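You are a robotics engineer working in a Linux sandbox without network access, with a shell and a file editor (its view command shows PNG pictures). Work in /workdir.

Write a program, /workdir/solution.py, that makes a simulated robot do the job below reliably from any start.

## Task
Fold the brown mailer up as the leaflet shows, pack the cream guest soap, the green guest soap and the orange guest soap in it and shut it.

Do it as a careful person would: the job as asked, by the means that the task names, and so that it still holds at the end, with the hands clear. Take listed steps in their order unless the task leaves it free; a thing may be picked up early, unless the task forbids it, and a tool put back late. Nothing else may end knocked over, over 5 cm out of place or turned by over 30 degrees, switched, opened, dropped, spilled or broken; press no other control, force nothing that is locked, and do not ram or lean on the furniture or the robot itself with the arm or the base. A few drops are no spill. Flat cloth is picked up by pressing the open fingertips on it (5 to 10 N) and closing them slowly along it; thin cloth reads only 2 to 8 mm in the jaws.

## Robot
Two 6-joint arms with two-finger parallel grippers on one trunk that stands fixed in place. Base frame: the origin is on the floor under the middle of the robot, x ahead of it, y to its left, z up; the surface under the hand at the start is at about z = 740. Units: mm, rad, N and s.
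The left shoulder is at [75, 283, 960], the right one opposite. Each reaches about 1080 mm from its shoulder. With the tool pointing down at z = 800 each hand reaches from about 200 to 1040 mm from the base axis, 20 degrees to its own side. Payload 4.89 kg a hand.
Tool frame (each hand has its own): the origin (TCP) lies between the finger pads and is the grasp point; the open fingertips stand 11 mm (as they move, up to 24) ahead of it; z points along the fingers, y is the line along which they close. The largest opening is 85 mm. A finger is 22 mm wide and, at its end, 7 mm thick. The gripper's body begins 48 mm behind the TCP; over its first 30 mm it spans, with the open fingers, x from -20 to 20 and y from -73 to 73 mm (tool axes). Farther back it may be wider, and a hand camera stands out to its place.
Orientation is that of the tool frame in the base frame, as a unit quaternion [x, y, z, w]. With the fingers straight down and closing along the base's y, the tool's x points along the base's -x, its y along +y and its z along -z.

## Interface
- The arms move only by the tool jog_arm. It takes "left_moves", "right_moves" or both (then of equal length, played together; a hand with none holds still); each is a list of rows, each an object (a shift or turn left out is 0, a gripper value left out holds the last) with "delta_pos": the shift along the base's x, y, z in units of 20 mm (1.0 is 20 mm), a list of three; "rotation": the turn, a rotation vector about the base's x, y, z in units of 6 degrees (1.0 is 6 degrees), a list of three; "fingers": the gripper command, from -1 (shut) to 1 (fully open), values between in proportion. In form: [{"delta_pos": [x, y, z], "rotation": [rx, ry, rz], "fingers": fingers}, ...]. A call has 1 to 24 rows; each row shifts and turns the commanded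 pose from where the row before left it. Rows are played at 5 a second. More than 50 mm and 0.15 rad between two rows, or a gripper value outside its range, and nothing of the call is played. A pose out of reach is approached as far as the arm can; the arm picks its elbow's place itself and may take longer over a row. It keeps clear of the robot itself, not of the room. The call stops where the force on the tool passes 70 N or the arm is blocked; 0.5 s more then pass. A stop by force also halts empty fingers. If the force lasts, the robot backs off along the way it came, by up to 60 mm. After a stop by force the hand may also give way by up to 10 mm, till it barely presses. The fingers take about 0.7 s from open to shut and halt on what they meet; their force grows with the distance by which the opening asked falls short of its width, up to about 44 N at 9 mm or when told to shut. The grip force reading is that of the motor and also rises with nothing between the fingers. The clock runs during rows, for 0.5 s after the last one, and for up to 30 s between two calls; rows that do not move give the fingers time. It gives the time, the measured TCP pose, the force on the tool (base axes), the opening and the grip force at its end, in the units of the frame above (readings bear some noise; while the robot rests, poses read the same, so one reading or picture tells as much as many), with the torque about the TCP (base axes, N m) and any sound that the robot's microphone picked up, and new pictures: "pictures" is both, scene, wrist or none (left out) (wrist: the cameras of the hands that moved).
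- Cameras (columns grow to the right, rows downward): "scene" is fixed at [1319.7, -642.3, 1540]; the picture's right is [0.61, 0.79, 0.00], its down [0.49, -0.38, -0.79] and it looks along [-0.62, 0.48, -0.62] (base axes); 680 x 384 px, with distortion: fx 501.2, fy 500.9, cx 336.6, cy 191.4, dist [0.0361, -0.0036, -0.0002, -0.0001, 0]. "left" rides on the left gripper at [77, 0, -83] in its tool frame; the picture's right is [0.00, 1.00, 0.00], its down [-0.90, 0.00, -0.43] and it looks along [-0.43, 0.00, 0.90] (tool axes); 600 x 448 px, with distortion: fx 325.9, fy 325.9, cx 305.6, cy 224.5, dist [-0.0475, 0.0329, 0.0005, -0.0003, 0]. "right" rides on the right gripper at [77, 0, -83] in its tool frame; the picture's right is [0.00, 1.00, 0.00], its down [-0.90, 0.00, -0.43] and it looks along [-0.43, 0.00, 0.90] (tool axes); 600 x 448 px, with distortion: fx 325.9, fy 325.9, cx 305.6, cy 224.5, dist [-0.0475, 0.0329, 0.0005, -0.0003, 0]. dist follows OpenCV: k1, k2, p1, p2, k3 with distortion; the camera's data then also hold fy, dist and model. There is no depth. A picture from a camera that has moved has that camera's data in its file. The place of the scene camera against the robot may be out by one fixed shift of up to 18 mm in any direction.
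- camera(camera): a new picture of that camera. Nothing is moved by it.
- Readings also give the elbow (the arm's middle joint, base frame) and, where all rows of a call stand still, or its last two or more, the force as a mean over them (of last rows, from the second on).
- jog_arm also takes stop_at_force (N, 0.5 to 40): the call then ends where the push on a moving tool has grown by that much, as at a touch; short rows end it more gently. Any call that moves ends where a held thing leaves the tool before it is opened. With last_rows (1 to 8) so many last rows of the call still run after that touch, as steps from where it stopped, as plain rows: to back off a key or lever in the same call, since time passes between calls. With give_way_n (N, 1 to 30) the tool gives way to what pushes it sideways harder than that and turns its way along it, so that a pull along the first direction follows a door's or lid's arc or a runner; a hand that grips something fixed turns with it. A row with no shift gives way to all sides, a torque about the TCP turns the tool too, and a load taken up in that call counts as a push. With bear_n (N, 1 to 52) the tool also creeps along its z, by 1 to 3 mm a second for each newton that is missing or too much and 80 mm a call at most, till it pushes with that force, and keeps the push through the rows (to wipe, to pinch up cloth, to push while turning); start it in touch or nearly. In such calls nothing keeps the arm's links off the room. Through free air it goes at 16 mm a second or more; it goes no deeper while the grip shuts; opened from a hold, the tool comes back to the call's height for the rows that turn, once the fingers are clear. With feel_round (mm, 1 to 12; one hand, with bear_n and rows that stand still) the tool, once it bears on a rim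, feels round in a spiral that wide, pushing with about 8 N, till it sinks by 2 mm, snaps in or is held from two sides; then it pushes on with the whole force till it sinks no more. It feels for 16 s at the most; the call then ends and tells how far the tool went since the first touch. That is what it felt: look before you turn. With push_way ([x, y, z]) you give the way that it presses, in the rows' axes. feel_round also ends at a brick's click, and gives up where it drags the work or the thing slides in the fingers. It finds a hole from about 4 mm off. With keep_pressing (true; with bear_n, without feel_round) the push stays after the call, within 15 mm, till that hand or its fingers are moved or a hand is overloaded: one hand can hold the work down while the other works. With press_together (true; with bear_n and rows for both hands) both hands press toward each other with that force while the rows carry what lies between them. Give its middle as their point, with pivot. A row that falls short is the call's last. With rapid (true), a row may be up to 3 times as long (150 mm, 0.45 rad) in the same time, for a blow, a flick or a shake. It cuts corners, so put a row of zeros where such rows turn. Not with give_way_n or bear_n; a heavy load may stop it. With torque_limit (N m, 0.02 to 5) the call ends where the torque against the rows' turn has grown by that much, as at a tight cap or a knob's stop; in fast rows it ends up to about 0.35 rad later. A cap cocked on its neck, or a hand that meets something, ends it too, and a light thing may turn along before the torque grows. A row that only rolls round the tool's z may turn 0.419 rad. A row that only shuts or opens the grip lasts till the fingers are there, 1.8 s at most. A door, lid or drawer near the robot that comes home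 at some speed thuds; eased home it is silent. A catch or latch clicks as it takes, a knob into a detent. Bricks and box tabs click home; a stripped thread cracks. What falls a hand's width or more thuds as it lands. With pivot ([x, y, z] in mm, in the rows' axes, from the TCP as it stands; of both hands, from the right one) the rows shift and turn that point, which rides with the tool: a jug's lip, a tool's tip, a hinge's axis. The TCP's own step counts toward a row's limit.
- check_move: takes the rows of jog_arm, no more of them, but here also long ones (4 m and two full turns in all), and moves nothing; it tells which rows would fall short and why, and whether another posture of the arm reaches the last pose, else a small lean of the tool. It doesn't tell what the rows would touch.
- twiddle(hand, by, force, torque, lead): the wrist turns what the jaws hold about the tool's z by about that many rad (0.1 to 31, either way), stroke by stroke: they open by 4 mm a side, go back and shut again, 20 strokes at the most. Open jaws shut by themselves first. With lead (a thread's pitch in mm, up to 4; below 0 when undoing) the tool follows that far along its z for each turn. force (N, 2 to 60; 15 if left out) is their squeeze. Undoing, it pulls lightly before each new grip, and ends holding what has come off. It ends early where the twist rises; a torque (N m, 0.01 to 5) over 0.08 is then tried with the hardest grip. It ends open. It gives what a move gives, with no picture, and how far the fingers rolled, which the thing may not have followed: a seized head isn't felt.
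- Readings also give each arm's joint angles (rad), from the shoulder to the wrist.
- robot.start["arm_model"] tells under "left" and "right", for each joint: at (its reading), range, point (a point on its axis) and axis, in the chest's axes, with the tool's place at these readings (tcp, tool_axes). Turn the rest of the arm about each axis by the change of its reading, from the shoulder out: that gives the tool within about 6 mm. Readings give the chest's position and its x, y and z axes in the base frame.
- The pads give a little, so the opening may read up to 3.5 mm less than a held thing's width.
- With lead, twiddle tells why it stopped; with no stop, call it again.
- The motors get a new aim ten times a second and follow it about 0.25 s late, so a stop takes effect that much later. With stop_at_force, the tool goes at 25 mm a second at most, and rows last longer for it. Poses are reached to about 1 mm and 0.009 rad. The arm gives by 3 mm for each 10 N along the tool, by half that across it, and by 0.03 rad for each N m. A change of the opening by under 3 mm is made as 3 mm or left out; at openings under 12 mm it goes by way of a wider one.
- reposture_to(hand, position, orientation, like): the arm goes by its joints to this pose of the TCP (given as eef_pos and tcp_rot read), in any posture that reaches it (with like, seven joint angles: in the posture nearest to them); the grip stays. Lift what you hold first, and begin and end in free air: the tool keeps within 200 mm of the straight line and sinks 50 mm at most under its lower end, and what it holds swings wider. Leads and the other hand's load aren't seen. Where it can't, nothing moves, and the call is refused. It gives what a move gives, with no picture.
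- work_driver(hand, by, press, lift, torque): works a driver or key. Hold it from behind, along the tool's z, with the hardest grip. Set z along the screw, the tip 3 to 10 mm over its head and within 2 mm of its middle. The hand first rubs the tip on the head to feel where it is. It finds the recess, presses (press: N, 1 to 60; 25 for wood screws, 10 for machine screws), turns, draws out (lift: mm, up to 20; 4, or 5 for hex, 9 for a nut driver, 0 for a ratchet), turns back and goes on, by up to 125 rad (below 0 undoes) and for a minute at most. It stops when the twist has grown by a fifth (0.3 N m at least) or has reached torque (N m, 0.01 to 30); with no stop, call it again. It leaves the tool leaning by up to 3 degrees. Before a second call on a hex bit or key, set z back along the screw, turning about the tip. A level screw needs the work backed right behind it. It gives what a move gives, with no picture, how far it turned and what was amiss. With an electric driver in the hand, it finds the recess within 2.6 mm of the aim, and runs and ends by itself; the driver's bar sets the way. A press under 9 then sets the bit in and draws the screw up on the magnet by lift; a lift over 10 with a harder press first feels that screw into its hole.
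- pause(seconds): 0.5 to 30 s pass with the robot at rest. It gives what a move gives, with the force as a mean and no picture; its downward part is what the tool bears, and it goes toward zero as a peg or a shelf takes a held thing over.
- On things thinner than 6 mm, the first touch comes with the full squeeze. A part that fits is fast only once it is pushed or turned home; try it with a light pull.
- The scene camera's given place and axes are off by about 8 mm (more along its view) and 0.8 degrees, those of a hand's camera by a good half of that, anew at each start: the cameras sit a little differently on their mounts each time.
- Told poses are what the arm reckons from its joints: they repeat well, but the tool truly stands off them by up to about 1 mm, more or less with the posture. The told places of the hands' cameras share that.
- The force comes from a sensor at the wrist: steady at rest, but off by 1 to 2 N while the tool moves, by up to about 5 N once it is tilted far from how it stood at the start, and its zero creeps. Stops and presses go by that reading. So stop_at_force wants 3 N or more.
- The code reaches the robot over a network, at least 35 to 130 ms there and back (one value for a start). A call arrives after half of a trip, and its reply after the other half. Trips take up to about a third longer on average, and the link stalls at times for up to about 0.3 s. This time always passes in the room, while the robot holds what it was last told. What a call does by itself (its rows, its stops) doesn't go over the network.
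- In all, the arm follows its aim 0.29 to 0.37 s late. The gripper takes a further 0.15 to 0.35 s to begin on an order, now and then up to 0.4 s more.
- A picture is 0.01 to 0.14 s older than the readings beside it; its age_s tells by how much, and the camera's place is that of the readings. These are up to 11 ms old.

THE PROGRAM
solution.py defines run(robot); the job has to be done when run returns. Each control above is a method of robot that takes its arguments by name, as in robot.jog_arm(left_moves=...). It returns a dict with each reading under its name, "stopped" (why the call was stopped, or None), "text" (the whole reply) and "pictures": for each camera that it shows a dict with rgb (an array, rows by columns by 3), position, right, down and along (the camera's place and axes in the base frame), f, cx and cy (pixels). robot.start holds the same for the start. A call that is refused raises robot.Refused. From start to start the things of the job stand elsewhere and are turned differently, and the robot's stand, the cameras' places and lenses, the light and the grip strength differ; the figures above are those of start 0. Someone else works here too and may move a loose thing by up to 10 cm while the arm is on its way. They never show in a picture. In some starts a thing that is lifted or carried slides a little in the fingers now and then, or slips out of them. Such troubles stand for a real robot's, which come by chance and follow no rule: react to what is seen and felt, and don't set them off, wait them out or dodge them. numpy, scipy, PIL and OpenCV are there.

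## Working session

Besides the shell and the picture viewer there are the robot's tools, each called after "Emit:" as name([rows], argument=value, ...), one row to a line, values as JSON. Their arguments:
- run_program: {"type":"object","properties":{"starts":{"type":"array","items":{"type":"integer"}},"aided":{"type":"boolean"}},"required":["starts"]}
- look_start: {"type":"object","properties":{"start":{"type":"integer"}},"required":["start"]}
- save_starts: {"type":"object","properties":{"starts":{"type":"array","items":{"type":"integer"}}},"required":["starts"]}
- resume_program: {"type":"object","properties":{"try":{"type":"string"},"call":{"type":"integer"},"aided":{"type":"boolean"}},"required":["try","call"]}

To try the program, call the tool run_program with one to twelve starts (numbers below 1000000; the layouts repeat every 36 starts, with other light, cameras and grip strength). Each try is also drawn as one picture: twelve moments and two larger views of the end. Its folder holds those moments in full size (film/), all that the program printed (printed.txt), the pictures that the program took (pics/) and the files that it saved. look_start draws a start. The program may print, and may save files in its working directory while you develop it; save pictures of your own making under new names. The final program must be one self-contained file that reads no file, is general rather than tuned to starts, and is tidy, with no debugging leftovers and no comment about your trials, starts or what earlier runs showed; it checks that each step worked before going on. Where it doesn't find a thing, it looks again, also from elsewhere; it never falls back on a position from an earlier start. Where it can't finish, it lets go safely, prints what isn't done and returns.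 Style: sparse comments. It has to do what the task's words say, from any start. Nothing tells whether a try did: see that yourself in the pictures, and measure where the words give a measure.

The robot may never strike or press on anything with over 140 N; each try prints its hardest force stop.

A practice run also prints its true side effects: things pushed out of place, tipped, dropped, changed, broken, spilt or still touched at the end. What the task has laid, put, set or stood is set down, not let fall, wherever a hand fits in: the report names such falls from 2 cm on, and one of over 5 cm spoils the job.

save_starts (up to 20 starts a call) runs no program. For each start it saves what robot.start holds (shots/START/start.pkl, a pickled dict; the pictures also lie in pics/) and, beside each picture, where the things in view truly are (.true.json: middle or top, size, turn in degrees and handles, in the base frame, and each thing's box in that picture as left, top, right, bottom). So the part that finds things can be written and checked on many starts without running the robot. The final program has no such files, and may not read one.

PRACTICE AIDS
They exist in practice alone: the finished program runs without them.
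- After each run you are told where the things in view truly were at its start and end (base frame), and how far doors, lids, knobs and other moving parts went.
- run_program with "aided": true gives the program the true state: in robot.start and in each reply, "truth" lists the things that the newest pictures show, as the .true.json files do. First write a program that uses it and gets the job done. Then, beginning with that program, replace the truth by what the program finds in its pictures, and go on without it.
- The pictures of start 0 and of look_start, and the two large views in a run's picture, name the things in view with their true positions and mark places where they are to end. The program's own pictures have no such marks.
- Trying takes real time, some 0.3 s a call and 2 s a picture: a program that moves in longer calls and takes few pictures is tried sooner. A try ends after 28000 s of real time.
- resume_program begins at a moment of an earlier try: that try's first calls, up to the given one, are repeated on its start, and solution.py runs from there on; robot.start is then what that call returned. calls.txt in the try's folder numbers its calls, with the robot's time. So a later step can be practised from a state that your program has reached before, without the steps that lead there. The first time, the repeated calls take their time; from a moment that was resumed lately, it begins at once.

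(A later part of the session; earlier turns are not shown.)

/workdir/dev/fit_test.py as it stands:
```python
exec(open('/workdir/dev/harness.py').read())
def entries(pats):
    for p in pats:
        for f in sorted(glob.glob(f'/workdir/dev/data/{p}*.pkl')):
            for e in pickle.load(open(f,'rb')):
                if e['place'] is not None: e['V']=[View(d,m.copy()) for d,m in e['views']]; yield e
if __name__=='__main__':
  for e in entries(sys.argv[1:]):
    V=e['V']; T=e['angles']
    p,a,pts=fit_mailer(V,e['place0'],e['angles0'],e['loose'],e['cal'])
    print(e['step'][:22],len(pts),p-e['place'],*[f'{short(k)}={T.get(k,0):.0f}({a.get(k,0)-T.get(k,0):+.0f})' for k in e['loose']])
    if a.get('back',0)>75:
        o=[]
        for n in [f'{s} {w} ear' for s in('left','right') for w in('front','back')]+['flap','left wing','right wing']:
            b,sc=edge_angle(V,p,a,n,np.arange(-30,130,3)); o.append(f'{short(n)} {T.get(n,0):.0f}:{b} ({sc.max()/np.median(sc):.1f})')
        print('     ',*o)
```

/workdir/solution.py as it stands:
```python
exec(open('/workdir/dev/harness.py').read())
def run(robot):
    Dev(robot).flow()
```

```bash
cd /workdir; cat dev/src/f_paths.py dev/src/g_plan.py dev/harness.py
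```

```text
# ---------------------------------------------------------------- paths

ABOVE = vec(50, 0, 255, 0, 16, 0, 85)
BEHIND = vec(-73, 0, 306, 0, 0, 0, 85)
# Views from three sides tell how a hand's camera truly sits.
ROUND = [(-170, 0, 290, 0, 0, 0, 85), (-95, 40, 290, -90, 0, 0, 85), (-95, -40, 290, 90, 0, 0, 85)]

ON_LID = vec(-150, 60, 0, -45, 0, 30, 0)
BEHIND_FRONT = vec(-22, 67, 0, -90, -10, 25, 0)
BEFORE_BACK = vec(0, 75, 0, -90, 25, 20, 0)
ON_SIDE = vec(0, 178, 0, -90, 0, 20, 76)
ON_FLOOR = vec(5, 35, 0, -90, 7, 6, 0)
ON_WALL = vec(8, 102, 55, -90, 0, 20, 46)
UPRIGHT_ON_WALL = vec(14, 95, 57, -90, 0, 0, 30)

SLOTS = [vec(-2, -52, 16, -180, 8, 12, 46), vec(-2, 52, 16, -180, 8, -12, 46), vec(-2, 0, 24, -180, 8, 0, 46)]

# Creases spring back by two fifths, so whatever has to stand square is folded to about 150 degrees.
EARS = {
    'back ear': [(-88, 136, 16, -110, 0, 32, 0), (-60, 138, 16, -110, 0, 32, 0), (-40, 135, 16, -120, 5, 30, 0),
                 (-24, 122, 15, -135, 12, 25, 0), (-19, 102, 14, -145, 15, 20, 0), (-19, 82, 12, -150, 18, 12, 0),
                 (-23, 68, 11, -150, 20, 8, 0), (-27, 62, 11, -150, 20, 5, 0)],
    'front ear': [(88, 134, 18, -150, 0, 0, 0), (60, 136, 16, -150, 0, 0, 0), (40, 135, 14, -150, 0, 5, 0),
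                  (22, 124, 12, -150, 0, 10, 0), (16, 106, 12, -150, 0, 10, 0), (15, 86, 10, -150, 5, 5, 0),
                  (16, 70, 9, -150, 5, 0, 0), (19, 65, 9, -150, 5, 0, 0)],
}
WING = [(-80, 111, 92, -130, 0, 32, 0), (-57, 120, 92, -135, 0, 32, 0), (-40, 116, 92, -145, 8, 30, 0),
        (-28, 105, 92, -150, 15, 25, 0), (-22, 89, 92, -150, 20, 20, 0), (-25, 75, 92, -150, 24, 16, 0),
        (-33, 63, 92, -150, 26, 14, 0)]
# (lid, flap, mm along the flap, lean) while the lid is brought down
TUCK = [(18, 86, 37, 0), (32, 90, 37, 0), (45, 97, 37, 0), (56, 107, 37, 6), (63, 115, 36, 10), (67, 116, 34, 11),
        (73, 112, 27, 10), (78, 106, 19, 6)]


def fingertip(distance, z, direction, aside, yaw, lean=0.0):
    """Shut fingers whose inner tip edge lies at a distance from the origin, leaning outward."""
    c, s = cos_sin(lean)
    way = turned(vec(distance + 11 * c, aside, z - 11 * s, 0, lean, 0, 0), direction)
    way[3] = yaw
    return way


def on_long_wall(angle, direction, y, lean=0.0):
    c, s = cos_sin(angle)
    return fingertip(56.5 + 44 * c + 1.5 * s, 1.5 + 44 * s - 1.5 * c, direction, y * cos_sin(direction)[0], 0, lean)


def pinching_flap(back, flap, y, radius=162.0):
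    """The grip on the flap while back wall and lid stand in line at an angle."""
    c, s = cos_sin(back)
    flap_c, flap_s = cos_sin(back + flap)
    return vec(-56.5 - radius * c - 18.5 * flap_c, y, 1.5 + radius * s + 18.5 * flap_s, 90, back + flap - 90, 0, 0)


def jaws(inner, outer, z, lean=0):
    """Fingers on either side of a side wall."""
    return vec(0, (inner + outer) / 2, z, -180, 0, lean, (outer - inner) / cos_sin(lean)[0])


def within_reach(way, leaning=False):
    """A base-frame waypoint of the left hand, moved or leaned toward the shoulder as far as need be."""
    inward = vec(60, 420) - way[:2]
    inward /= np.linalg.norm(inward)
    while arm_joints(LEFT, way)[1] > 803:
        way = way + (vec(0, 0, 0, 0, *inward, 0) if leaning else vec(*5 * inward, 0, 0, 0, 0, 0))
    return way


def soap_grip(soap, yaw, endwise):
    """As near to the yaw as may be, leaning toward the camera as the hand will have to in the box."""
    turn, z, opening = (90, 15, 85) if endwise else (0, 11, 64)
    yaw += (soap[2] + turn - yaw + 90) % 180 - 90
    return within_reach(vec(*soap[:2], TABLE + z, yaw, *-8 * vec(*cos_sin(yaw)), opening), leaning=True)


def tucking(lid, flap, along, lean=0.0, yaw=0.0, opening=0.0, ahead=0.0):
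    """The hand with its point so far ahead of the flap's face, along mm from the flap's crease."""
    c, s = cos_sin(90 - lid)
    flap_c, flap_s = cos_sin(90 - lid - flap)
    x, z = -55.6 + 109 * c + along * flap_c - 1.5 * flap_s, 54.5 + 109 * s + along * flap_s + 1.5 * flap_c
    ahead -= opening / 2
    return vec(x + ahead * cos_sin(lean)[0], 0, z - ahead * cos_sin(lean)[1], yaw, lean, 0, opening)
# ---------------------------------------------------------------- where to work

# Footprints as (rear, front, half width)
FLAT_SHAPE = [(-58, 58, 211), (-220, 108, 147)]
WALLED_SHAPE = [(-58, 58, 211), (-70, 70, 147)]
BOX_SHAPE = [(-62, 62, 100)]


def side_poses(side):
    ways = [*EARS['back ear'][:6], *EARS['front ear'][:5], jaws(185, 185, 20), jaws(80, 80, 20),
            fingertip(218, 0, 90, 0, -90), ON_WALL]
    return [(side, way) for way in ways] + [(-side, ON_FLOOR), (RIGHT, raised(ABOVE, 330))]


def last_poses():
    ways = [shifted(WING[0], y=50, z=20), WING[0], WING[2], shifted(WING[3], y=30)]
    return ([(side, way) for side in NAME for way in ways] + [(LEFT, way) for way in (ON_WALL, *SLOTS)]
            + [(RIGHT, UPRIGHT_ON_WALL), (RIGHT, raised(ABOVE, 330))])


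class Room:
    """The table's near edge, the leaflet on the right and the low things around the blank."""

    def __init__(self, edge, things, place):
        self.edge, self.things, self.start = edge, things, place
        right = things[(things[:, 1] < place[1] - 100) & (things[:, 0] < place[0] + 60)]
        self.leaflet = right[(right @ [0.4, 1]).argmax()] if len(right) > 100 else vec(0, -1000)
        left = things[things[:, 1] > place[1] + 100]
        self.tray = np.median(left, 0) if len(left) > 100 else place[:2] + [-50, 350]
        # The leaflet is a tent, 265 mm high and 190 mm deep.
        self.tent = cKDTree(np.vstack([np.linspace((foot, 0), (-124, 265), 40) for foot in (0, -190)])
                            + [self.leaflet[0], TABLE])

    def lane(self, x, y, shape, margin=25):
        """The range of y near y in which the mailer fits at x; a single value where it is tight."""
        low, high = -np.inf, np.inf
        for rear, front, half in shape:
            beside = self.things[(self.things[:, 0] > x + rear - margin) & (self.things[:, 0] < x + front + margin), 1]
            low = max(low, beside[beside < y].max(initial=-np.inf) + half + margin)
            high = min(high, beside[beside > y].min(initial=np.inf) - half - margin)
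        return (low, high) if low < high else ((low + high) / 2,) * 2

    def route(self, start, goal, shape):
        """Places on the way to the goal: along the gap between the things, and across where it is widest."""
        if goal[0] > start[0]:
            return self.route(goal, start, shape)[::-1]
        places, y = [], start[1]
        for x in np.linspace(start[0], goal[0], int((start[0] - goal[0]) / 12) + 2):
            y = np.clip(min(y + 4, max(goal[1], y)), *self.lane(x, y, shape))
            places.append(vec(x, y, 0))
        last = np.clip(goal[1], *self.lane(x, y, shape))
        return places + [vec(x, step, 0) for step in np.linspace(y, last, int(abs(last - y) / 20) + 2)[1:]]

    def flat_place(self, start):
        """Within easy reach of both arms, with as much room at the sides as there is."""
        def merit(goal):
            x, y, _ = self.route(start, goal, FLAT_SHAPE)[-1]
            low, high = self.lane(x, y, FLAT_SHAPE, 10)
            return min(high - low, 40) + min(y - start[1], 30) - 0.05 * abs(x - 620)

        nearest = min(max(self.edge + 140, 520), start[0])
        return max(((x, start[1] + 30) for x in np.arange(nearest, max(min(start[0], 640), nearest) + 1, 10)), key=merit)

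    def margin(self, place, poses, shape):
        """The least room in mm that the arms have to their limits and the leaflet, and the mailer to other things."""
        x, y = (self.things - place[:2]).T
        margins = [np.hypot(np.maximum(0, np.maximum(rear - x, x - front)), np.maximum(0, np.abs(y) - half))
                   .min(initial=99) - 12 for rear, front, half in shape]
        for side, way in poses:
            way = in_base(mirrored(way, side), place)
            heading, stretch, balls = arm_joints(side, way)
            margins += [stretch - 118, 810 - stretch, 5 * (175 - abs(way[3] - heading))]
            if side == RIGHT:
                beside = np.maximum(balls[:, 1] - self.leaflet[1], 0)
                margins.append(np.hypot(self.tent.query(balls[:, [0, 2]])[0], beside).min() - 44)
        return min(margins)

    def best_place(self, now, poses, shape):
        """A place near the table's edge that suits the poses; the present one if it will do."""
        def merit(place):
            return min(self.margin(place, poses, shape), 30) - 0.02 * np.linalg.norm(place[:2] - now[:2])

        best = max((vec(self.edge + x, y, 0) for x in (58, 90, 120, 160) for y in range(-100, 300, 12)), key=merit)
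        return now if abs(now[2]) < 4 and merit(now) > merit(best) - 8 else best

import glob,pickle,time,json,os,sys
for f in sorted(glob.glob('/workdir/dev/src/*.py')): exec(compile(open(f).read(),f,'exec'))
np.set_printoptions(precision=1,suppress=True,linewidth=190)
_print=print
def print(*a,**k):
    _print(*a,**k,file=open('log.txt','a')) if 'robot_link' in sys.argv[0] or os.environ.get('X') is None and os.path.exists('solution.py') and not os.path.exists('dev') else _print(*a,**k)
def tname(n):
    n=n[13:].replace('left','L').replace('right','left').replace('L','right').replace('lid wing','wing').replace('tuck ','')
    return {'front wall':'front','back wall':'back'}.get(n,n)
def short(n): return n.replace('left ','L').replace('right ','R').replace(' wall','').replace('wall ','').replace(' ear','E')
class Spy:
    """wraps the robot: keeps truth, counts calls"""
    def __init__(s,robot): s.r=robot; s.start=robot.start; s.Refused=robot.Refused; s.ang={}; s.place=None; s.soaps={}; s.n=0; s.note(robot.start); s.t=robot.start.get('time',0)
    def note(s,rep):
        for t in rep.get('truth',None) or []:
            if 'now' in t: s.ang[tname(t['name'])]=t['now']
            elif t['name']=='brown mailer': s.place=vec(*t['centre'][:2],(t['yaw']-90+90)%180-90)
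            elif t['name'].endswith('soap'): s.soaps[t['name'].split()[0]]=vec(*t['centre'],t['yaw'],t['tilt'])
        s.t=rep.get('time',getattr(s,'t',0))
        st=rep.get('stopped')
        if st and 'left the tool' not in st: print('   STOP',s.n,st[:150])
        return rep
    job=None; verbose=False
    def trace(s,k,kw,rep):
        h=s.job.hands; old=h.reply; h.reply=rep; out=f'{s.n} {k[:3]} t={rep["time"]:.0f}'
        for side in NAME:
            w=in_box(h.measured(side),h.place); f=h.force(side)
            out+=f' {NAME[side][0].upper() if NAME[side]+"_moves" in kw else NAME[side][0]}'+' '.join(f'{v:.0f}' for v in w[:6]).join('[]')+f' w{h.width(side):.1f} F'+' '.join(f'{v:.0f}' for v in f).join('()')
        out+=' '+' '.join(l[:60] for l in rep['text'].splitlines() if 'heard' in l)
        if rep.get('stopped'): out+=' STOP '+rep['stopped'][:90]
        if rep.get('truth'): out+=' | '+' '.join(f'{short(tname(t["name"]))}={t["now"]:.0f}' for t in rep['truth'] if 'now' in t and abs(t['now'])>1.5)+(f' d={s.place-h.place}' if s.place is not None else '')
        h.reply=old; open('trace.txt','a').write(out+'\n')
        if s.verbose: print(out)
    def __getattr__(s,k):
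        def f(**kw):
            s.n+=1; rep=s.note(getattr(s.r,k)(**kw))
            if k!='camera' and s.job: s.trace(k,kw,rep)
            return rep
        return f
TAG=f'{time.time():.0f}_{os.getpid()}_{np.random.randint(1000)}'
_find=find_soap; _packed=find_packed; SOAPLOG=[]
def soaplog(r,view,colour,centre,span,boxed):
    sc,p=r
    if hasattr(Dev,'me'):
        T=Dev.me.spy.soaps.get(colour)
        SOAPLOG.append(dict(view=(view.data,view.mount.copy()),colour=colour,centre=centre,span=span,boxed=boxed,truth=T,all=dict(Dev.me.spy.soaps),place=Dev.me.place.copy(),found=(sc,p))); pickle.dump(SOAPLOG,open(f'/workdir/dev/data/soap{TAG}.pkl','wb'))
        e='' if T is None else f'err {vec(*(p[:2]-T[:2]),(p[2]-T[3]+90)%180-90)} z={T[2]:.0f} tilt={T[4]:.0f}'
        print(f'  {colour} {span} {sc:.2f}',in_box(vec(*p[:2],0,p[2],0,0,0),Dev.me.place)[[0,1,3]],e)
    return r
def find_soap(view,colour,centre,span): return soaplog(_find(view,colour,centre,span),view,colour,centre,span,False)
def find_packed(view,colour,place): return soaplog(_packed(view,colour,place),view,colour,place[:2],70,True)
class Dev(Job):
    use_truth=False; soap_truth=False; store=True
    def __init__(s,robot):
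        s.spy=Spy(robot); super().__init__(s.spy); s.spy.job=s; Dev.me=s; s.seen={}; s.log=[]; s.states=[]; print('TAG',TAG)
    def refit(s,views,loose=(),calibrate=False,least=40):
        p0,a0=s.place.copy(),dict(s.angles)
        ok=super().refit(views,loose,calibrate,least)
        T=s.spy
        if s.store:
            s.log.append(dict(views=[(v.data,v.mount.copy()) for v in views],place0=p0,angles0=a0,loose=loose,cal=calibrate,place=T.place,angles=dict(T.ang),step=getattr(s,'step','')))
            pickle.dump(s.log,open(f'/workdir/dev/data/{TAG}.pkl','wb'))
        if T.place is not None:
            ch=' '.join(f'{short(k)}={v:.0f}' for k,v in T.ang.items() if k not in loose and abs(v-s.seen.get(k,0))>2.5 and not s.seen.update({k:v}))
            print(f'  #{T.n}',ok,'moved',T.place-p0,'err',s.place-T.place,*[f'{short(k)}={T.ang.get(k,0):.0f}({s.angles.get(k,0)-T.ang.get(k,0):+.0f})' for k in loose],'|',ch,views[0].mount if calibrate else '')
            if s.use_truth:
                s.hands.place=T.place.copy(); s.angles.update({k:T.ang.get(k,0) for k in loose}); return True
        else: print(f'  #{T.n}',ok,s.place,*[f'{short(k)}={s.angles.get(k,0):.0f}' for k in loose])
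        return ok
    def do(s,name,*a):
        s.step=name+str([x for x in a if isinstance(x,(int,str))]); open('trace.txt','a').write(s.step+'\n'); r=getattr(s,name)(*a); print(f'{s.step} -> {r if not isinstance(r,list) else 0} #{s.spy.n} t={s.spy.t:.0f}'); s.save(); return r
    def save(s):
        h=s.hands
        s.states.append(dict(t=h.reply['time'],p=vec(*h.reply['left_eef_pos'],*h.reply['right_eef_pos']),n=s.spy.n,aim=dict(h.aim),place=h.place.copy(),mounts={k:v.copy() for k,v in h.mounts.items()},angles=dict(s.angles),room=s.room and s.room.__dict__,ang=dict(s.spy.ang),last=dict(s.last_seen),extra=dict(sides=dict(s.sides),clicks_before=dict(s.clicks_before),clicks=h.clicks)))
        pickle.dump(s.states,open(f'/workdir/dev/states2/{TAG}.pkl','wb'))
    def restore(s,n):
        S=[x for f in sorted(glob.glob('/workdir/dev/states2/*.pkl'))[::-1] for x in pickle.load(open(f,'rb')) if x['n']==n]
        r=s.hands.reply
        if 'left_eef_pos' not in r: r=s.hands.reply=s.spy.r.pause(seconds=0.5); s.spy.n+=1
        p=vec(*r['left_eef_pos'],*r['right_eef_pos']); x=min(S,key=lambda x:round(np.abs(x['p']-p).sum()))
        h=s.hands; h.aim,h.place,h.mounts,s.angles,s.extra=x['aim'],x['place'],x['mounts'],x['angles'],x['extra']; s.spy.ang=x['ang']; s.seen=dict(x['ang']); s.last_seen=x.get('last',{}); s.spy.n+=n
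        h.clicks=x['extra'].get('clicks',0); s.sides=x['extra'].get('sides',s.sides); s.clicks_before=x['extra'].get('clicks_before',{})
        if x['room']: s.room=Room.__new__(Room); s.room.__dict__=x['room']
        print('restored',n,np.abs(x['p']-p).max().round(1))
    def attempt(s,step,*a):
        def f(*a):
            try: return s.do(step.__name__,*a)
            except Blocked as e: print('  BLOCKED',step.__name__,f'#{s.spy.n}',str(e)[:100]); raise
        super().attempt(f,*a)
    def flow(s,first=0,last=99):
        try:
            for name,*st in list(s.steps())[first:last]: s.attempt(*st)
            print('DONE'); _print('DONE')
        except Trouble as e: print('TROUBLE',name,e); _print('TROUBLE',name,e)
```

```bash
cd /workdir; sed -n 1,340p dev/src/h_job.py
```

```text
# ---------------------------------------------------------------- the job

class Job:
    def __init__(self, robot):
        self.hands = Hands(robot)
        self.angles = {}
        self.room = None
        self.last_seen = {}
        self.sides = {LEFT: 'flat', RIGHT: 'flat'}
        self.clicks_before = {}
        self.lid_tried = False

    @property
    def place(self):
        return self.hands.place

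    # ---- looking

    def view_from(self, side, way):
        self.hands.travel(side, way)
        return self.hands.view(side)

    def search(self, view):
        return search_mailer(view, self.place[:2], 144, self.place[2] + np.arange(-48, 49, 8), self.angles)[1]

    def refit(self, views, loose=(), calibrate=False, least=40):
        """Updates the mailer's place and angles from the views, allowing for its having been moved."""
        def best(fits):
            return max(fits, key=lambda fit: len(fit[2]))

        start = best(fit_mailer(views, start, self.angles) for start in (self.place, self.search(views[0])))[0]
        guesses = [self.angles] + [{**self.angles, name: self.angles.get(name, 0) + change}
                                   for name in loose[:not calibrate] for change in (-7, 7)]
        place, angles, points = best(fit_mailer(views, start, guess, loose, calibrate) for guess in guesses)
        if len(points) < least:
            return False
        self.hands.place, self.angles = place, angles
        return True

    def look(self, side, loose=(), ways=(ABOVE, BEHIND), calibrate=False):
        for aside in (None, 0, 120, -80):
            if aside is not None:
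                self.hands.place = self.search(self.view_from(side, (-140, aside, 400, 0, 0, 0, 85)))
            views = [self.view_from(side, way) for way in ways]
            if self.refit(views, loose, calibrate, 250 if calibrate else 40):
                return views
        raise Trouble('the mailer is not to be seen')

    def inspect(self, loose=()):
        views = self.look(RIGHT, loose)
        self.hands.park(RIGHT)
        return views

    def stands(self, view, name, least):
        """Whether a small panel is seen to be folded by at least that angle."""
        self.angles[name] = edge_angle([view], self.place, self.angles, name, np.arange(-30, 125, 3))
        return self.angles[name] >= least

    def card_reach(self, view, direction):
        """How far from the middle of the box the card hides the table in a direction."""
        distances = np.arange(60 + 40 * abs(cos_sin(direction)[1]), 230, 2)
        lines = [[turned(vec(d, aside, 0, 0, 0, 0, 0), direction)[:3] for aside in range(-30, 31, 10)] for d in distances]
        card = np.median(sample(view.brown, view.project(placed(lines, self.place))), 1) > view.table + 0.08
        return distances[np.argmin([*card[:-1], False])]

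    def find_mailer(self):
        hands = self.hands
        pictures = hands.robot.start['pictures']
        views = [View(pictures['right'], hands.mounts[RIGHT]), View(pictures['scene'], np.zeros(6))]
        hands.go(left=[raised(hands.here(LEFT), 400)], right=[raised(hands.here(RIGHT), 400)])
        for spot in (None, None, (520, -150), (520, 100), (650, -350)):
            view = views.pop(0) if views else self.view_from(RIGHT, vec(*spot, 400, 0, 0, 0, 85))
            score, place = search_mailer(view, (780, -120), 300, np.arange(-40, 41, 10), {})
            if score > 1.0:
                hands.place = fit_mailer([view], place, {})[0]
                return
        raise Trouble('the mailer is not to be seen')

    def survey(self):
        hands = self.hands
        self.find_mailer()
        hands.go(left=[(-330, 380, 400, 0, 0, 0, 0)])
        self.look(RIGHT, ways=ROUND, calibrate=True)
        for back in (330, 400):
            hands.go(left=[(-back, 380, 400, 0, 0, 0, 0)], right=[(-back, 20, 400, 0, 0, 0, 0)], settle=1)
            views = [hands.view(side) for side in (RIGHT, LEFT)]
            self.refit(views[:1])
            fit_mailer(views[1:], self.place, {}, calibrate=True, known=True)
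            edge, things = survey_table(views, self.place)
            if edge is not None:
                self.room = Room(edge, things, self.place)
                self.last_seen = dict.fromkeys(SOAPS, self.room.tray)
                return True
        raise Trouble('the edge of the table is not to be seen')

    # ---- moving the mailer

    def pinch(self, side, ways):
        """Shuts the fingers on the last waypoint; tells whether they hold card."""
        self.hands.go(**{NAME[side]: ways}, settle=4)
        return 1.2 < self.hands.width(side) < 6

    def drag(self, grip, places):
        hands = self.hands
        hands.go(right=[in_box(in_base(grip, place), self.place) for place in places], settle=1)
        hands.place = places[-1]
        hands.go(right=[opened(grip, 44)], settle=3)
        hands.go(right=[raised(opened(grip, 44), 120)])

    def make_room(self, poses, shape):
        """Slides the mailer by its front wall to where the arms can take the poses."""
        grip = vec(57, 28, 34, 90, 0, 0, 0)
        goal = self.room.best_place(self.place, poses, shape)
        if goal is not self.place:
            self.hands.travel(RIGHT, opened(grip, 44))
            if self.pinch(RIGHT, [opened(grip, 20), grip]):
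                self.drag(grip, self.room.route(self.place, goal, shape))
            else:
                self.hands.go(right=[opened(grip, 44)], settle=2)
            self.inspect()
        return self.room.best_place(self.place, poses, shape) is self.place

    # ---- folding

    def lift_panel(self, side, finger, crease, length, beyond=()):
        """Lifts a short panel by friction on its edge, then gets under it and follows it up.

        finger(distance, z) gives the waypoint at a distance from the middle of the box.
        """
        def arc(angle, inside=1.5):
            c, s = cos_sin(angle)
            if angle > 90:
                return finger(crease + (length - 8) * c + 1.5 * s, 1.5 + (length - 8) * s)
            return finger(crease + (length - inside) * c + 1.5 * s, np.clip((length + 1.5) * s - 8, 1, length - 8))

        def go(ways, **options):
            self.hands.go(**{NAME[side]: ways}, **options)

        def push():
            return (self.hands.force(side) - rest) @ (finger(1, 0) - finger(0, 0))[:3]

        def meet_edge(inside, force):
            """Slides slowly along the table into the edge; gives how far inside it to aim for that force."""
            go([finger(edge + 8, 4)], step=15)
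            go([finger(edge + 8, -1), finger(edge - inside, -1)], step=2.5, settle=1)
            return np.clip(inside + (force - push()) / 2.8, 0, 14)

        edge, inside = crease + length, 5.5
        go([finger(edge + 10, 10)], settle=1)
        rest = self.hands.force(side)
        for force in (20, 24, 28):
            inside = meet_edge(inside, force)
            go([finger(*(length - inside - 0.02 * a) * vec(*cos_sin(a)) + [crease, -(a == 0)])
                for a in (0, 0, 5, 10, 15, 20, 25, 30, 34)], step=15, settle=5)
            lifted = push() > 5
            go([finger(edge + 10, 30)], step=15)
            if lifted:
                break
        inside = meet_edge(inside, 18)
        go([arc(angle, inside) for angle in (0, 12, 20, 30, 45, 60, 75, 90, *beyond)], step=12)
        if beyond:
            self.hands.wait(4)
        go([arc(angle) for angle in (90, 70, 45)] + [finger(edge + 2, 30), finger(edge + 6, 80)])

    def hold(self, side, way, force, push=(0, 0), height=240.0):
        way = mirrored(way, side)
        self.hands.travel(side, shifted(way, 10 * np.sign(way[4]), z=100), height)
        self.hands.hold(side, way, force, push)

    def let_go(self, side):
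        here = self.hands.here(side)
        self.hands.go(**{NAME[side]: [shifted(here, z=40), shifted(here, *np.radians(here[4:6]) * 90, 120)]})
        self.hands.park(side)

    def pinch_flap(self, y):
        back = self.angles.get('back', 0)
        grip = pinching_flap(back, 90 - back, y)
        self.hands.travel(RIGHT, shifted(opened(grip, 60), -12), grip[2] + 60)
        return self.pinch(RIGHT, [shifted(opened(grip, 40), -6), opened(grip, 20), grip])

    def bring_blank(self):
        """Turns up the flap as a handle and draws the blank to where both arms reach it well."""
        hands = self.hands

        def finger(distance, z):
            return fingertip(distance, z, 180, -40, 0)

        hands.go(right=[(-275, 40, 290, 0, 0, 0, 0), finger(275, 170)])
        hands.travel(LEFT, shifted(ON_LID, y=60, z=120), 120)
        self.refit([hands.view(RIGHT)])
        self.hold(LEFT, ON_LID, 45, (-9, 0), 120)
        self.refit([hands.view(RIGHT)])
        hands.travel(RIGHT, finger(275, 70), 70)
        self.lift_panel(RIGHT, finger, 218.5, 46.5)
        held = self.pinch_flap(35)
        self.let_go(LEFT)
        if held:
            places = self.room.route(self.place, self.room.flat_place(self.place), FLAT_SHAPE)
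            self.drag(pinching_flap(0, 90, 35), places)
            self.angles['flap'] = 54
        hands.park(RIGHT)
        if held:
            self.look(LEFT, ['flap'], ROUND, calibrate=True)
        return held

    def raise_back_wall(self):
        """Pulling the flap along an arc keeps the lid straight, so that the wall's crease is the one to give."""
        hands = self.hands
        self.hold(LEFT, BEFORE_BACK, 45, (4, 0))
        held = self.pinch_flap(15)
        if held:
            arc = [(0, 70), (10, 55), (20, 40), (30, 35), (45, 30), (60, 25), (75, 20), (90, 15), (100, 15), (114, 10)]
            hands.go(right=[pinching_flap(back, flap, 15, 164) for back, flap in arc
                            if back >= self.angles.get('back', 0)], step=25)
            hands.wait(6)
            hands.go(right=[pinching_flap(back, 15, 15) for back in (100, 85, 70, 64)])
            self.angles.update(back=56, flap=25)
        hands.go(right=[opened(hands.here(RIGHT), 44)], settle=3)
        hands.go(right=[raised(hands.here(RIGHT), 240)])
        self.let_go(LEFT)
        self.inspect(['back', 'lid', 'flap'])
        return held and self.angles['back'] > 40

    def overfold(self, direction, y, lean, first):
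        def way(angle):
            return on_long_wall(angle, direction, y, lean * np.clip((135 - angle) / 35, 0, 1))

        self.hands.go(right=[way(angle) for angle in (first, 105, 120, 130, 140, 155)], step=10)
        self.hands.wait(8)
        self.hands.go(right=[way(angle) for angle in (140, 130, 120, 105, first)], step=15)

    def raise_front_wall(self):
        hands = self.hands

        def finger(distance, z):
            return fingertip(distance, z, 0, 24, 0)

        hands.travel(RIGHT, shifted(finger(118, 130), y=-64))
        self.hold(LEFT, BEHIND_FRONT, 45, (9, 0))
        hands.go(right=[finger(118, 70)])
        self.lift_panel(RIGHT, finger, 56.5, 51.5)
        hands.go(right=[finger(110, 30)])
        self.overfold(0, 24, 0, 75)
        hands.go(right=[finger(85, 70), shifted(finger(85, 130), y=-64)])
        self.let_go(LEFT)
        self.angles['front'] = 88
        self.inspect(['back', 'lid', 'flap', 'front'])
        return self.angles['front'] > 76

    def square_back_wall(self):
        hands = self.hands
        hands.travel(RIGHT, vec(-220, 55, 20, 0, -10, 0, 0), 260)
        self.hold(LEFT, ON_SIDE, 45)
        hands.go(right=[(-100, 55, 20, 0, -10, 0, 0)], step=20)
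        self.overfold(180, 55, 10, 92)
        hands.go(right=[(-130, 55, 40, 0, -10, 0, 0), (-150, 20, 270, 0, 0, 0, 0)])
        self.let_go(LEFT)
        self.angles['back'] = 88
        self.inspect(['back', 'front'])
        return self.angles['back'] > 78

    def fold_ears(self, side):
        hands = self.hands
        self.hold(-side, ON_FLOOR, 45)
        ears = {f'{NAME[side]} {name}': ways for name, ways in EARS.items()}
        for name, ways in ears.items():
            if self.angles.get(name, 0) >= 70:
                continue
            hands.travel(side, mirrored(ways[0], side), 80)
            hands.move(side, ways[1:], step=15)
            hands.wait(7)
            hands.move(side, [*ways[-2:-5:-1], shifted(ways[-4], y=14), shifted(ways[-4], 10, 50, 70)], step=20)
            self.angles[name] = 88
        hands.park(side)
        self.let_go(-side)
        view = self.inspect(['back', 'front'])[0]
        return all([self.stands(view, name, 70) for name in ears])

    def move_jaws(self, side, *ways, **options):
        self.hands.move(side, [jaws(*way) for way in ways], **options)

    def raise_side(self, side):
        """The inner wall is turned up as a handle, and the outer wall is drawn up by it."""
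        hands = self.hands

        def finger(distance, z):
            return mirrored(fingertip(distance, z, 90, 0, -90), side)

        hands.travel(side, finger(218, 70))
        self.lift_panel(side, finger, 158, 50, [110])
        self.move_jaws(side, (140, 205, 80), (140, 205, 22))
        held = self.pinch(side, [mirrored(jaws(*way), side) for way in ((143, 180, 24), (148, 168, 26), (158, 158, 28))])
        if not held:
            self.move_jaws(side, (140, 205, 28), (140, 205, 120))
            return False
        arc = [vec(98, 28) + 60 * vec(*cos_sin(angle)) for angle in (15, 30, 45, 60, 75, 92)]
        self.move_jaws(side, *[(y, y, z) for y, z in arc], step=12)
        hands.wait(6)
        self.move_jaws(side, (80, 130, 82), settle=3)
        self.move_jaws(side, (95, 145, 125))
        return True

    def crease_top(self, side):
        """Pushes the raised side over, presses just inside the wall top's crease and opens the jaws astride it."""
        self.move_jaws(side, (185, 185, 125), (185, 185, 68))
        self.move_jaws(side, (125, 125, 68), (104, 104, 67), step=15)
        self.move_jaws(side, (96, 96, 64), (92, 92, 58), (92, 92, 46), step=4, settle=1)
        self.hands.wait(6)
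        self.move_jaws(side, (92, 92, 60))
        self.move_jaws(side, (84, 104, 60), (78, 120, 60), (75, 135, 60), settle=2)
        self.move_jaws(side, (75, 135, 44), step=6)

    def catch_side(self, side):
        """Gets astride a side that has sprung open again."""
        self.hands.travel(side, mirrored(jaws(103, 172, 100, 25), side), 100)
        self.move_jaws(side, (100, 169, 50, 25), (80, 125, 51, 25), (68, 102, 47, 25), step=8)

    def roll_side(self, side):
        """Rolls the inner wall over the ears, squeezes it flat and draws it down till its tabs click."""
        hands = self.hands
        clicks = hands.clicks
        self.move_jaws(side, (60, 102, 40), step=6, settle=2)
        self.move_jaws(side, (65, 100, 29), step=4, settle=2)
        self.move_jaws(side, (76, 100, 20), (76, 100, 13), step=4, settle=2)
        self.move_jaws(side, (94.5, 94.5, 13), step=4, settle=4)
        if hands.width(side) > 11:
            self.move_jaws(side, (94.5, 94.5, 19), step=3, settle=2)
        flat = hands.width(side) < 11
        for depth in (14, 19, 22):
            if flat and hands.clicks == clicks:
                self.move_jaws(side, (94.5, 94.5, hands.measured(side)[2] - TABLE - depth), step=2, settle=3)
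        z = hands.measured(side)[2] - TABLE
        self.move_jaws(side, (94.5, 94.5, z), (75, 114, z + 1), settle=3)
        self.move_jaws(side, (75, 114, 110), (130, 170, 130))
        return flat

    def press_wall(self, side, way=ON_WALL, depth=16):
        self.hands.travel(side, mirrored(shifted(way, 10, 20, 60), side), 120)
        self.hands.move(side, [shifted(way, z=8)])
        self.hands.move(side, [shifted(way, z=-depth)], step=4, settle=1)
```

```bash
cd /workdir; sed -n 340,640p dev/src/h_job.py
```

```text
        self.hands.move(side, [shifted(way, z=-depth)], step=4, settle=1)

    def see_side(self, side):
        """Whether a side lies flat, has sprung open or stands rolled."""
        views = self.inspect()
        reach = self.card_reach(views[0], 90 * side)
        state = 'rolled' if reach < 132 else 'open' if reach < 185 else 'flat'
        self.take_side_as(side, state)
        self.refit(views, ['back', 'front'])
        return state

    def take_side_as(self, side, state):
        angles = {'rolled': (89.5, 80, 99), 'open': (50, 50, 55), 'flat': (0, 0, 0)}[state]
        self.angles.update(zip((f'{NAME[side]} {name}' for name in ('outer wall', 'wall top', 'inner wall')), angles))

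    def fold_side(self, side):
        hands = self.hands
        state, clicks = self.sides[side] or self.see_side(side), self.clicks_before.setdefault(side, hands.clicks)
        self.sides[side] = None
        if hands.clicks == clicks:
            self.hold(-side, ON_FLOOR, 32)
            if state == 'rolled':
                hands.travel(side, mirrored(jaws(70, 120, 100), side), 120)
                self.move_jaws(side, (70, 120, 44))
            elif state == 'open':
                self.catch_side(side)
            elif self.raise_side(side):
                self.crease_top(side)
            else:
                state = None
            if state and self.roll_side(side):
                self.take_side_as(side, 'rolled')
                for depth in (16, 21):
                    if hands.clicks == clicks:
                        self.press_wall(side, depth=depth)
                        hands.move(side, [shifted(ON_WALL, 10, 20, 60)])
            hands.park(side)
            self.let_go(-side)
        self.sides[side] = self.see_side(side)
        return self.sides[side] == 'rolled' and hands.clicks > clicks

    # ---- packing

    def in_mailer(self, soap):
        """The soap's place in the box frame, or None if it lies outside."""
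        x, y, _, yaw = in_box(vec(*soap[:2], 0, soap[2], 0, 0, 0), self.place)[:4]
        return vec(x, y, (yaw + 90) % 180 - 90) if abs(x) < 56 and abs(y) < 90 else None

    def contents(self, colours):
        """The soaps that are seen in the box."""
        view = self.look(LEFT, ways=[ABOVE])[0]
        found = {colour: find_packed(view, colour, self.place) for colour in colours}
        return {colour: soap for colour, (score, soap) in found.items()
                if score > 0.35 and self.in_mailer(soap) is not None}

    def spot_soap(self, colour):
        """Looks from above where it was last, then all round."""
        near, tray = self.last_seen[colour], self.room.tray
        for spot in (near, tray, near + [0, -150], near + [0, 150], near + [-150, 0], self.place[:2] + [150, 0]):
            way = vec(max(spot[0] - 20, 400), np.clip(spot[1], self.place[1] - 50, 480), TABLE + 300, 0, 0, 0, 85)
            score, soap = find_soap(self.view_from(LEFT, in_box(within_reach(way), self.place)), colour, spot, 240)
            if score > 0.42 and self.in_mailer(soap) is None:
                return soap
        raise Trouble(f'the {colour} soap is not to be seen')

    def holding_soap(self):
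        return 15 < self.hands.aim[LEFT][6] < self.hands.width(LEFT) - 6

    def approach(self, colour, soap, endwise):
        """Gives the grip, or None. The last look is from just above, as the soap may be moved meanwhile."""
        hands = self.hands
        grip = soap_grip(soap, np.degrees(np.arctan2(soap[1] - 420, soap[0] - 60)) - 45, endwise)
        hands.travel(LEFT, in_box(within_reach(backed(grip, 230)), self.place))
        for _ in range(3):
            hands.go(left=[in_box(within_reach(backed(grip, 110)), self.place)], settle=1)
            score, seen = find_soap(hands.view(LEFT), colour, soap[:2], 130)
            if score < 0.35:
                break
            moved, soap = np.linalg.norm(seen[:2] - soap[:2]), seen
            self.last_seen[colour], grip = soap[:2], soap_grip(soap, grip[3], endwise)
            if moved < 20:
                return in_box(grip, self.place)
        return None

    def lower(self, way, force):
        """Down to the waypoint or to a touch; gives where the hand is then."""
        try:
            self.hands.go(left=[way], step=8, carrying=True, stop_at_force=force)
        except Blocked:
            pass
        return self.hands.here(LEFT)

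    def grasp(self, grip, width):
        """Gives the grip as it was taken, or None."""
        hands = self.hands
        hands.go(left=[backed(grip, max(hands.here(LEFT)[2] - 10, 60) / 2 + 20)])
        reached = self.lower(grip, 10)
        if reached[2] > grip[2] + 1:
            reached = backed(reached, 3)
        hands.go(left=[opened(reached, width - 12)], settle=3)
        if abs(hands.width(LEFT) - width) < 5:
            return hands.here(LEFT)
        hands.go(left=[reached, reached, backed(reached, 90)])
        return None

    def release(self):
        hands = self.hands
        way = opened(hands.here(LEFT), hands.width(LEFT) + 8)
        hands.go(left=[way], settle=3)
        hands.go(left=[backed(way, 30)], step=10)
        hands.go(left=[backed(way, 110)])

    def carry(self, ways):
        return self.hands.go(left=ways, step=25, carrying=True) and self.holding_soap()

    def carry_to_front(self, grip, y, yaw):
        """Low over the table, round the box."""
        ways = [backed(grip, 34)]
        height, pitch = ways[0][2], -grip[4:6] @ cos_sin(grip[3])
        for spot, turn in (((max(grip[0], 135), grip[1]), grip[3]), ((135, y), yaw)):
            ways.append(shifted(turned(vec(0, 0, height, 0, -pitch, 0, grip[6]), turn), *spot))
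        return self.carry(ways if grip[0] < 130 else ways[::2])

    def set_down(self):
        self.lower(raised(self.hands.here(LEFT), 8), 6)
        self.release()

    def stow(self, grip, slot, boxed):
        """Takes the held soap to its slot. If it meets something on the way in, it is set down before the box."""
        hands = self.hands
        extra, pitch = grip[2] - 11, -grip[4:6] @ cos_sin(grip[3])
        slot = vec(*slot[:4], pitch, slot[5], grip[6])
        over = backed(slot, 84 + extra - slot[2])
        before = vec(135, slot[1], 80 + extra, -180, pitch, 0, grip[6])
        if boxed:
            arrived = self.carry([backed(grip, 40), backed(slot, 34 + extra)])
        else:
            arrived = self.carry_to_front(grip, slot[1], -180) and self.carry([before, over])
        if arrived and self.lower(slot, 8)[2] > slot[2] + extra + 14 and self.holding_soap():
            self.carry([over, before])
            self.set_down()
        else:
            self.release()

    def pack(self, colour, slot):
        """A soap that is hemmed in is taken by its ends and moved to the free table first."""
        hands = self.hands
        hemmed, soap = False, self.contents([colour]).get(colour)
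        for _ in range(8):
            boxed = soap is not None
            if boxed:
                x, y, yaw = self.in_mailer(soap)
                if hemmed or abs(x - slot[0]) < 11 and abs(y - slot[1]) < 5 and abs(yaw) < 8:
                    return True
                grip = vec(x, y, 11, yaw - 180, 8, np.clip(-y / 4.3, -12, 12), 56)
                hands.travel(LEFT, backed(grip, 200))
            else:
                grip = self.approach(colour, self.spot_soap(colour), hemmed)
            if grip is not None:
                endwise = grip[6] > 80
                grip = self.grasp(grip, 70 if endwise else 46)
                hemmed = grip is None and not endwise
            if grip is not None:
                if not endwise:
                    self.stow(grip, slot, boxed)
                elif self.carry_to_front(grip, 0, -90):
                    self.set_down()
                else:
                    self.release()
                self.last_seen[colour] = hands.aim[LEFT][:2]
            hands.go(left=[in_box(within_reach(backed(hands.aim[LEFT], TABLE + 250 - hands.aim[LEFT][2])), self.place)])
            soap = self.contents([colour]).get(colour)
        return False

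    def pack_between(self, colour):
        others = self.contents([other for other in SOAPS if other != colour])
        middle = np.mean([self.in_mailer(soap)[1] for soap in others.values()]) if len(others) == 2 else 0
        return self.pack(colour, shifted(SLOTS[2], y=middle))

    # ---- shutting

    def fold_wing(self, side):
        hands = self.hands
        hands.park(LEFT)
        self.press_wall(-side, UPRIGHT_ON_WALL if side == LEFT else ON_WALL)
        hands.travel(side, mirrored(shifted(WING[0], y=50, z=20), side))
        hands.move(side, WING, step=15)
        hands.wait(7)
        hands.move(side, [*WING[-2:-5:-1], shifted(WING[-4], y=30), shifted(WING[-4], 10, 50, 60)], step=20)
        hands.park(side)
        self.let_go(-side)
        name = NAME[side] + ' wing'
        self.angles[name] = 88
        return self.stands(self.inspect(['lid'])[0], name, 75)

    def fold_flap(self, lid, flap):
        """Folds the flap down by its edge and keeps a finger on it while the jaws open over the lid."""
        hands = self.hands
        if lid > 25:
            ways = [shifted(tucking(lid, angle, 46.5, 0, 90, 85), -2, 0, -8) for angle in np.linspace(flap, 112, 8)]
            hands.travel(RIGHT, shifted(ways[0], 12))
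            return hands.go(right=ways, step=6)
        first = tucking(lid, flap - 12, 46.5, ahead=1.5)
        hands.travel(RIGHT, shifted(first, z=15))
        hands.go(right=[first] + [tucking(lid + a, max(f, flap + 5), 46.5, ahead=1.5)
                                  for a, f in ((0, flap + 10), (0, 50), (2, 65), (6, 80))], step=10)
        hands.go(right=[tucking(8, 82, 40, yaw=90)])
        hands.go(right=[tucking(8, 82, 39, 0, 90, opening) for opening in (8, 16, 24, 32, 40, 48, 55)], settle=1)

    def see_lid(self):
        """Whether the lid is shut; if not, how it and the flap stand."""
        self.angles.update(lid=90, flap=89)
        views = self.inspect(['lid'])
        if abs(self.angles['lid'] - 89) < 8 and self.card_reach(views[0], 0) < 85:
            return True
        fits = [fit_mailer(views, self.place, {**self.angles, 'lid': lid, 'flap': flap}, ['lid', 'flap'])
                for lid, flap in ((0, 28), (10, 50), (30, 50), (50, 46), (55, 65), (75, 95))]
        self.hands.place, self.angles, _ = max(fits, key=lambda fit: len(fit[2]))
        return False

    def shut_lid(self):
        """One finger holds the flap well under while the other brings the lid down and presses it home."""
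        hands = self.hands
        if self.lid_tried and self.see_lid():
            return True
        self.lid_tried = True
        lid, flap = self.angles['lid'] + self.angles['back'] - 90, self.angles['flap']
        self.press_wall(LEFT)
        if lid > 68 and flap > 80:
            hands.travel(RIGHT, vec(52, 0, 100, 90, 0, 0, 55))
        else:
            self.fold_flap(lid, flap)
            hands.go(right=[tucking(*way, 90, 55) for way in TUCK if way[0] > lid + 6], step=6)
        hands.go(right=[(52, 0, 70, 90, 0, 0, 55), (52, 0, 50, 90, 0, 0, 55)], step=4, settle=1)
        hands.wait(10)
        hands.go(right=[(52, 0, 150, 90, 0, 0, 55)])
        self.let_go(LEFT)
        return self.see_lid()

    # ---- the whole job

    def withdraw(self):
        """Lets go of whatever is held and takes both hands up, the way they came."""
        hands = self.hands
        if self.holding_soap():
            self.set_down()
        for side in (hands.blocked, -hands.blocked):
            way = hands.here(side)
            if hands.width(side) > way[6] + 1.5:
                way = opened(way, min(hands.width(side) + 30, 85))
            for _ in range(3):
                try:
                    hands.go(**{NAME[side]: [way, way, backed(way, np.clip(220 - way[2], 0, 150))]}, step=20)
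                    break
                except Blocked:
                    way = hands.here(side)

    def attempt(self, step, *arguments):
        for _ in range(4):
            try:
                if step(*arguments):
                    return
            except Blocked:
                self.withdraw()
                self.hands.park(LEFT)
                self.inspect()
        raise Trouble('it did not come out right in four attempts')

    def steps(self):
        yield 'finding the mailer', self.survey
        yield 'drawing the blank near', self.bring_blank
        yield 'raising the back wall', self.raise_back_wall
        yield 'raising the front wall', self.raise_front_wall
        yield 'squaring the back wall', self.square_back_wall
        for side in (RIGHT, LEFT):
            yield f'making room on the {NAME[side]}', self.make_room, side_poses(side), WALLED_SHAPE
            yield f'folding the {NAME[side]} ears in', self.fold_ears, side
            yield f'rolling the {NAME[side]} wall', self.fold_side, side
        yield 'making room for packing', self.make_room, last_poses(), BOX_SHAPE
        yield 'packing the cream soap', self.pack, 'cream', SLOTS[0]
        yield 'packing the green soap', self.pack, 'green', SLOTS[1]
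        yield 'packing the orange soap', self.pack_between, 'orange'
        for side in (LEFT, RIGHT):
            yield f'folding the {NAME[side]} wing', self.fold_wing, side
        yield 'shutting the lid', self.shut_lid


def run(robot):
    job = Job(robot)
    steps = list(job.steps())
    for i, (name, *step) in enumerate(steps):
        try:
            job.attempt(*step)
        except (Trouble, robot.Refused) as trouble:
            print(f'Stopped at {name}: {trouble}. Not done: ' + ', '.join(step[0] for step in steps[i:]) + '.')
            job.withdraw()
            return
    print('The mailer is folded, holds the three soaps and is shut.')
```

```bash
cd /workdir; cat dev/ear_view.py; cat dev/py; ls -la dev/data | tail -40; ls dev/data | wc -l
```

```text
exec(open('/workdir/dev/fit_test.py').read().split("if __name__")[0])
ims=[]
for tag in sys.argv[1:]:
  for e in entries([tag]):
    if not e['step'].startswith('fold_ears'): continue
    V=e['V']; p,a,pts=fit_mailer(V,e['place0'],e['angles0'],e['loose']); v=V[0]
    im=np.asarray(v.data['rgb']).copy()
    for n in ('right front ear','right back ear'):
        b=edge_angle([v],p,a,n,np.arange(-30,125,3)); _print(n,b,e['angles'][n])
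        for q in v.project(placed(on_panel(panel_frames({**a,n:b})[n],rim(PANELS[n][3],8)[0],1.5),p)): cv2.circle(im,tuple(q.astype(int)),1,(255,0,0),-1)
    ims.append(im); break
cv2.imwrite('/workdir/dev/out.png',np.hstack(ims)[...,::-1])
#!/bin/bash
cd /workdir; f=$1; python3 -c "import sys; sys.path.insert(0,'dev'); sys.argv=sys.argv[1:]; __name__='__main__'; exec(open('$f').read())" "$@"
-rw-r--r-- 1 agent agent  2422343 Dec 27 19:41 1798400435_4890.pkl
-rw-r--r-- 1 agent agent  2422343 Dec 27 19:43 1798400571_5026.pkl
-rw-r--r-- 1 agent agent  1614977 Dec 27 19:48 1798400919_5113.pkl
-rw-r--r-- 1 agent agent  6457244 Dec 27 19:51 1798401006_5156_594.pkl
-rw-r--r-- 1 agent agent 20986397 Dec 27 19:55 1798401007_5162_285.pkl
-rw-r--r-- 1 agent agent 24215033 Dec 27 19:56 1798401007_5170_734.pkl
-rw-r--r-- 1 agent agent 31479652 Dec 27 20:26 1798402641_5673_490.pkl
-rw-r--r-- 1 agent agent 25023630 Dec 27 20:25 1798402641_5681_603.pkl
-rw-r--r-- 1 agent agent 25023462 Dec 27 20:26 1798402641_5689_479.pkl
-rw-r--r-- 1 agent agent 21793667 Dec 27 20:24 1798402641_5693_538.pkl
-rw-r--r-- 1 agent agent 35519229 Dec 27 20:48 1798403851_6203_107.pkl
-rw-r--r-- 1 agent agent 32290520 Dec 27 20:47 1798403851_6207_620.pkl
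-rw-r--r-- 1 agent agent 32290071 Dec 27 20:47 1798403852_6215_537.pkl
-rw-r--r-- 1 agent agent 37133607 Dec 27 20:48 1798403853_6223_289.pkl
-rw-r--r-- 1 agent agent  1615121 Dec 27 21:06 1798404953_6634_1.pkl
-rw-r--r-- 1 agent agent  3229437 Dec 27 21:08 1798405659_6690_110.pkl
-rw-r--r-- 1 agent agent  3229403 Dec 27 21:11 1798405795_6745_972.pkl
-rw-r--r-- 1 agent agent  7264558 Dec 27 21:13 1798405951_6806_473.pkl
-rw-r--r-- 1 agent agent 32290080 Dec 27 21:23 1798405951_6818_967.pkl
-rw-r--r-- 1 agent agent 20179172 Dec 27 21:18 1798405952_6827_148.pkl
-rw-r--r-- 1 agent agent 32290075 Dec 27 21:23 1798405952_6831_37.pkl
-rw-r--r-- 1 agent agent 35518792 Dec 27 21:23 1798405973_6839_469.pkl
-rw-r--r-- 1 agent agent 32290080 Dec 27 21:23 1798405975_6847_499.pkl
-rw-r--r-- 1 agent agent 33904436 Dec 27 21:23 1798405976_6859_985.pkl
-rw-r--r-- 1 agent agent 32290080 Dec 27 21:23 1798405976_6863_683.pkl
-rw-r--r-- 1 agent agent   807438 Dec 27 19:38 soap1798400066_4731.pkl
-rw-r--r-- 1 agent agent  6457598 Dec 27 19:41 soap1798400435_4890.pkl
-rw-r--r-- 1 agent agent  4036109 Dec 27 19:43 soap1798400571_5026.pkl
-rw-r--r-- 1 agent agent 11301226 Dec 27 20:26 soap1798402641_5681_603.pkl
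-rw-r--r-- 1 agent agent 11301226 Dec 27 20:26 soap1798402641_5689_479.pkl
-rw-r--r-- 1 agent agent 10494364 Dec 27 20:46 soap1798403851_6203_107.pkl
-rw-r--r-- 1 agent agent 15337672 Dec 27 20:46 soap1798403851_6207_620.pkl
-rw-r--r-- 1 agent agent 10494364 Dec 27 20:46 soap1798403852_6215_537.pkl
-rw-r--r-- 1 agent agent 10494364 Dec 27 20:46 soap1798403853_6223_289.pkl
-rw-r--r-- 1 agent agent 10496386 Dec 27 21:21 soap1798405951_6818_967.pkl
-rw-r--r-- 1 agent agent 10496386 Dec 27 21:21 soap1798405952_6831_37.pkl
-rw-r--r-- 1 agent agent 10496386 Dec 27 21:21 soap1798405973_6839_469.pkl
-rw-r--r-- 1 agent agent 10496386 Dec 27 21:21 soap1798405975_6847_499.pkl
-rw-r--r-- 1 agent agent 10496386 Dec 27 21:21 soap1798405976_6859_985.pkl
-rw-r--r-- 1 agent agent 10496386 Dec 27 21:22 soap1798405976_6863_683.pkl
46
```

```bash
cd /workdir; cat dev/fit_test.py; df -h /workdir | tail -1; nproc; free -g | head -2
```

```text
exec(open('/workdir/dev/harness.py').read())
def entries(pats):
    for p in pats:
        for f in sorted(glob.glob(f'/workdir/dev/data/{p}*.pkl')):
            for e in pickle.load(open(f,'rb')):
                if e['place'] is not None: e['V']=[View(d,m.copy()) for d,m in e['views']]; yield e
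if __name__=='__main__':
  for e in entries(sys.argv[1:]):
    V=e['V']; T=e['angles']
    p,a,pts=fit_mailer(V,e['place0'],e['angles0'],e['loose'],e['cal'])
    print(e['step'][:22],len(pts),p-e['place'],*[f'{short(k)}={T.get(k,0):.0f}({a.get(k,0)-T.get(k,0):+.0f})' for k in e['loose']])
    if a.get('back',0)>75:
        o=[]
        for n in [f'{s} {w} ear' for s in('left','right') for w in('front','back')]+['flap','left wing','right wing']:
            b,sc=edge_angle(V,p,a,n,np.arange(-30,130,3)); o.append(f'{short(n)} {T.get(n,0):.0f}:{b} ({sc.max()/np.median(sc):.1f})')
        print('     ',*o)
/dev/vda        252G  3.0G   79G   4% /
2
               total        used        free      shared  buff/cache   available
Mem:               3           0           3           0           0           3
```

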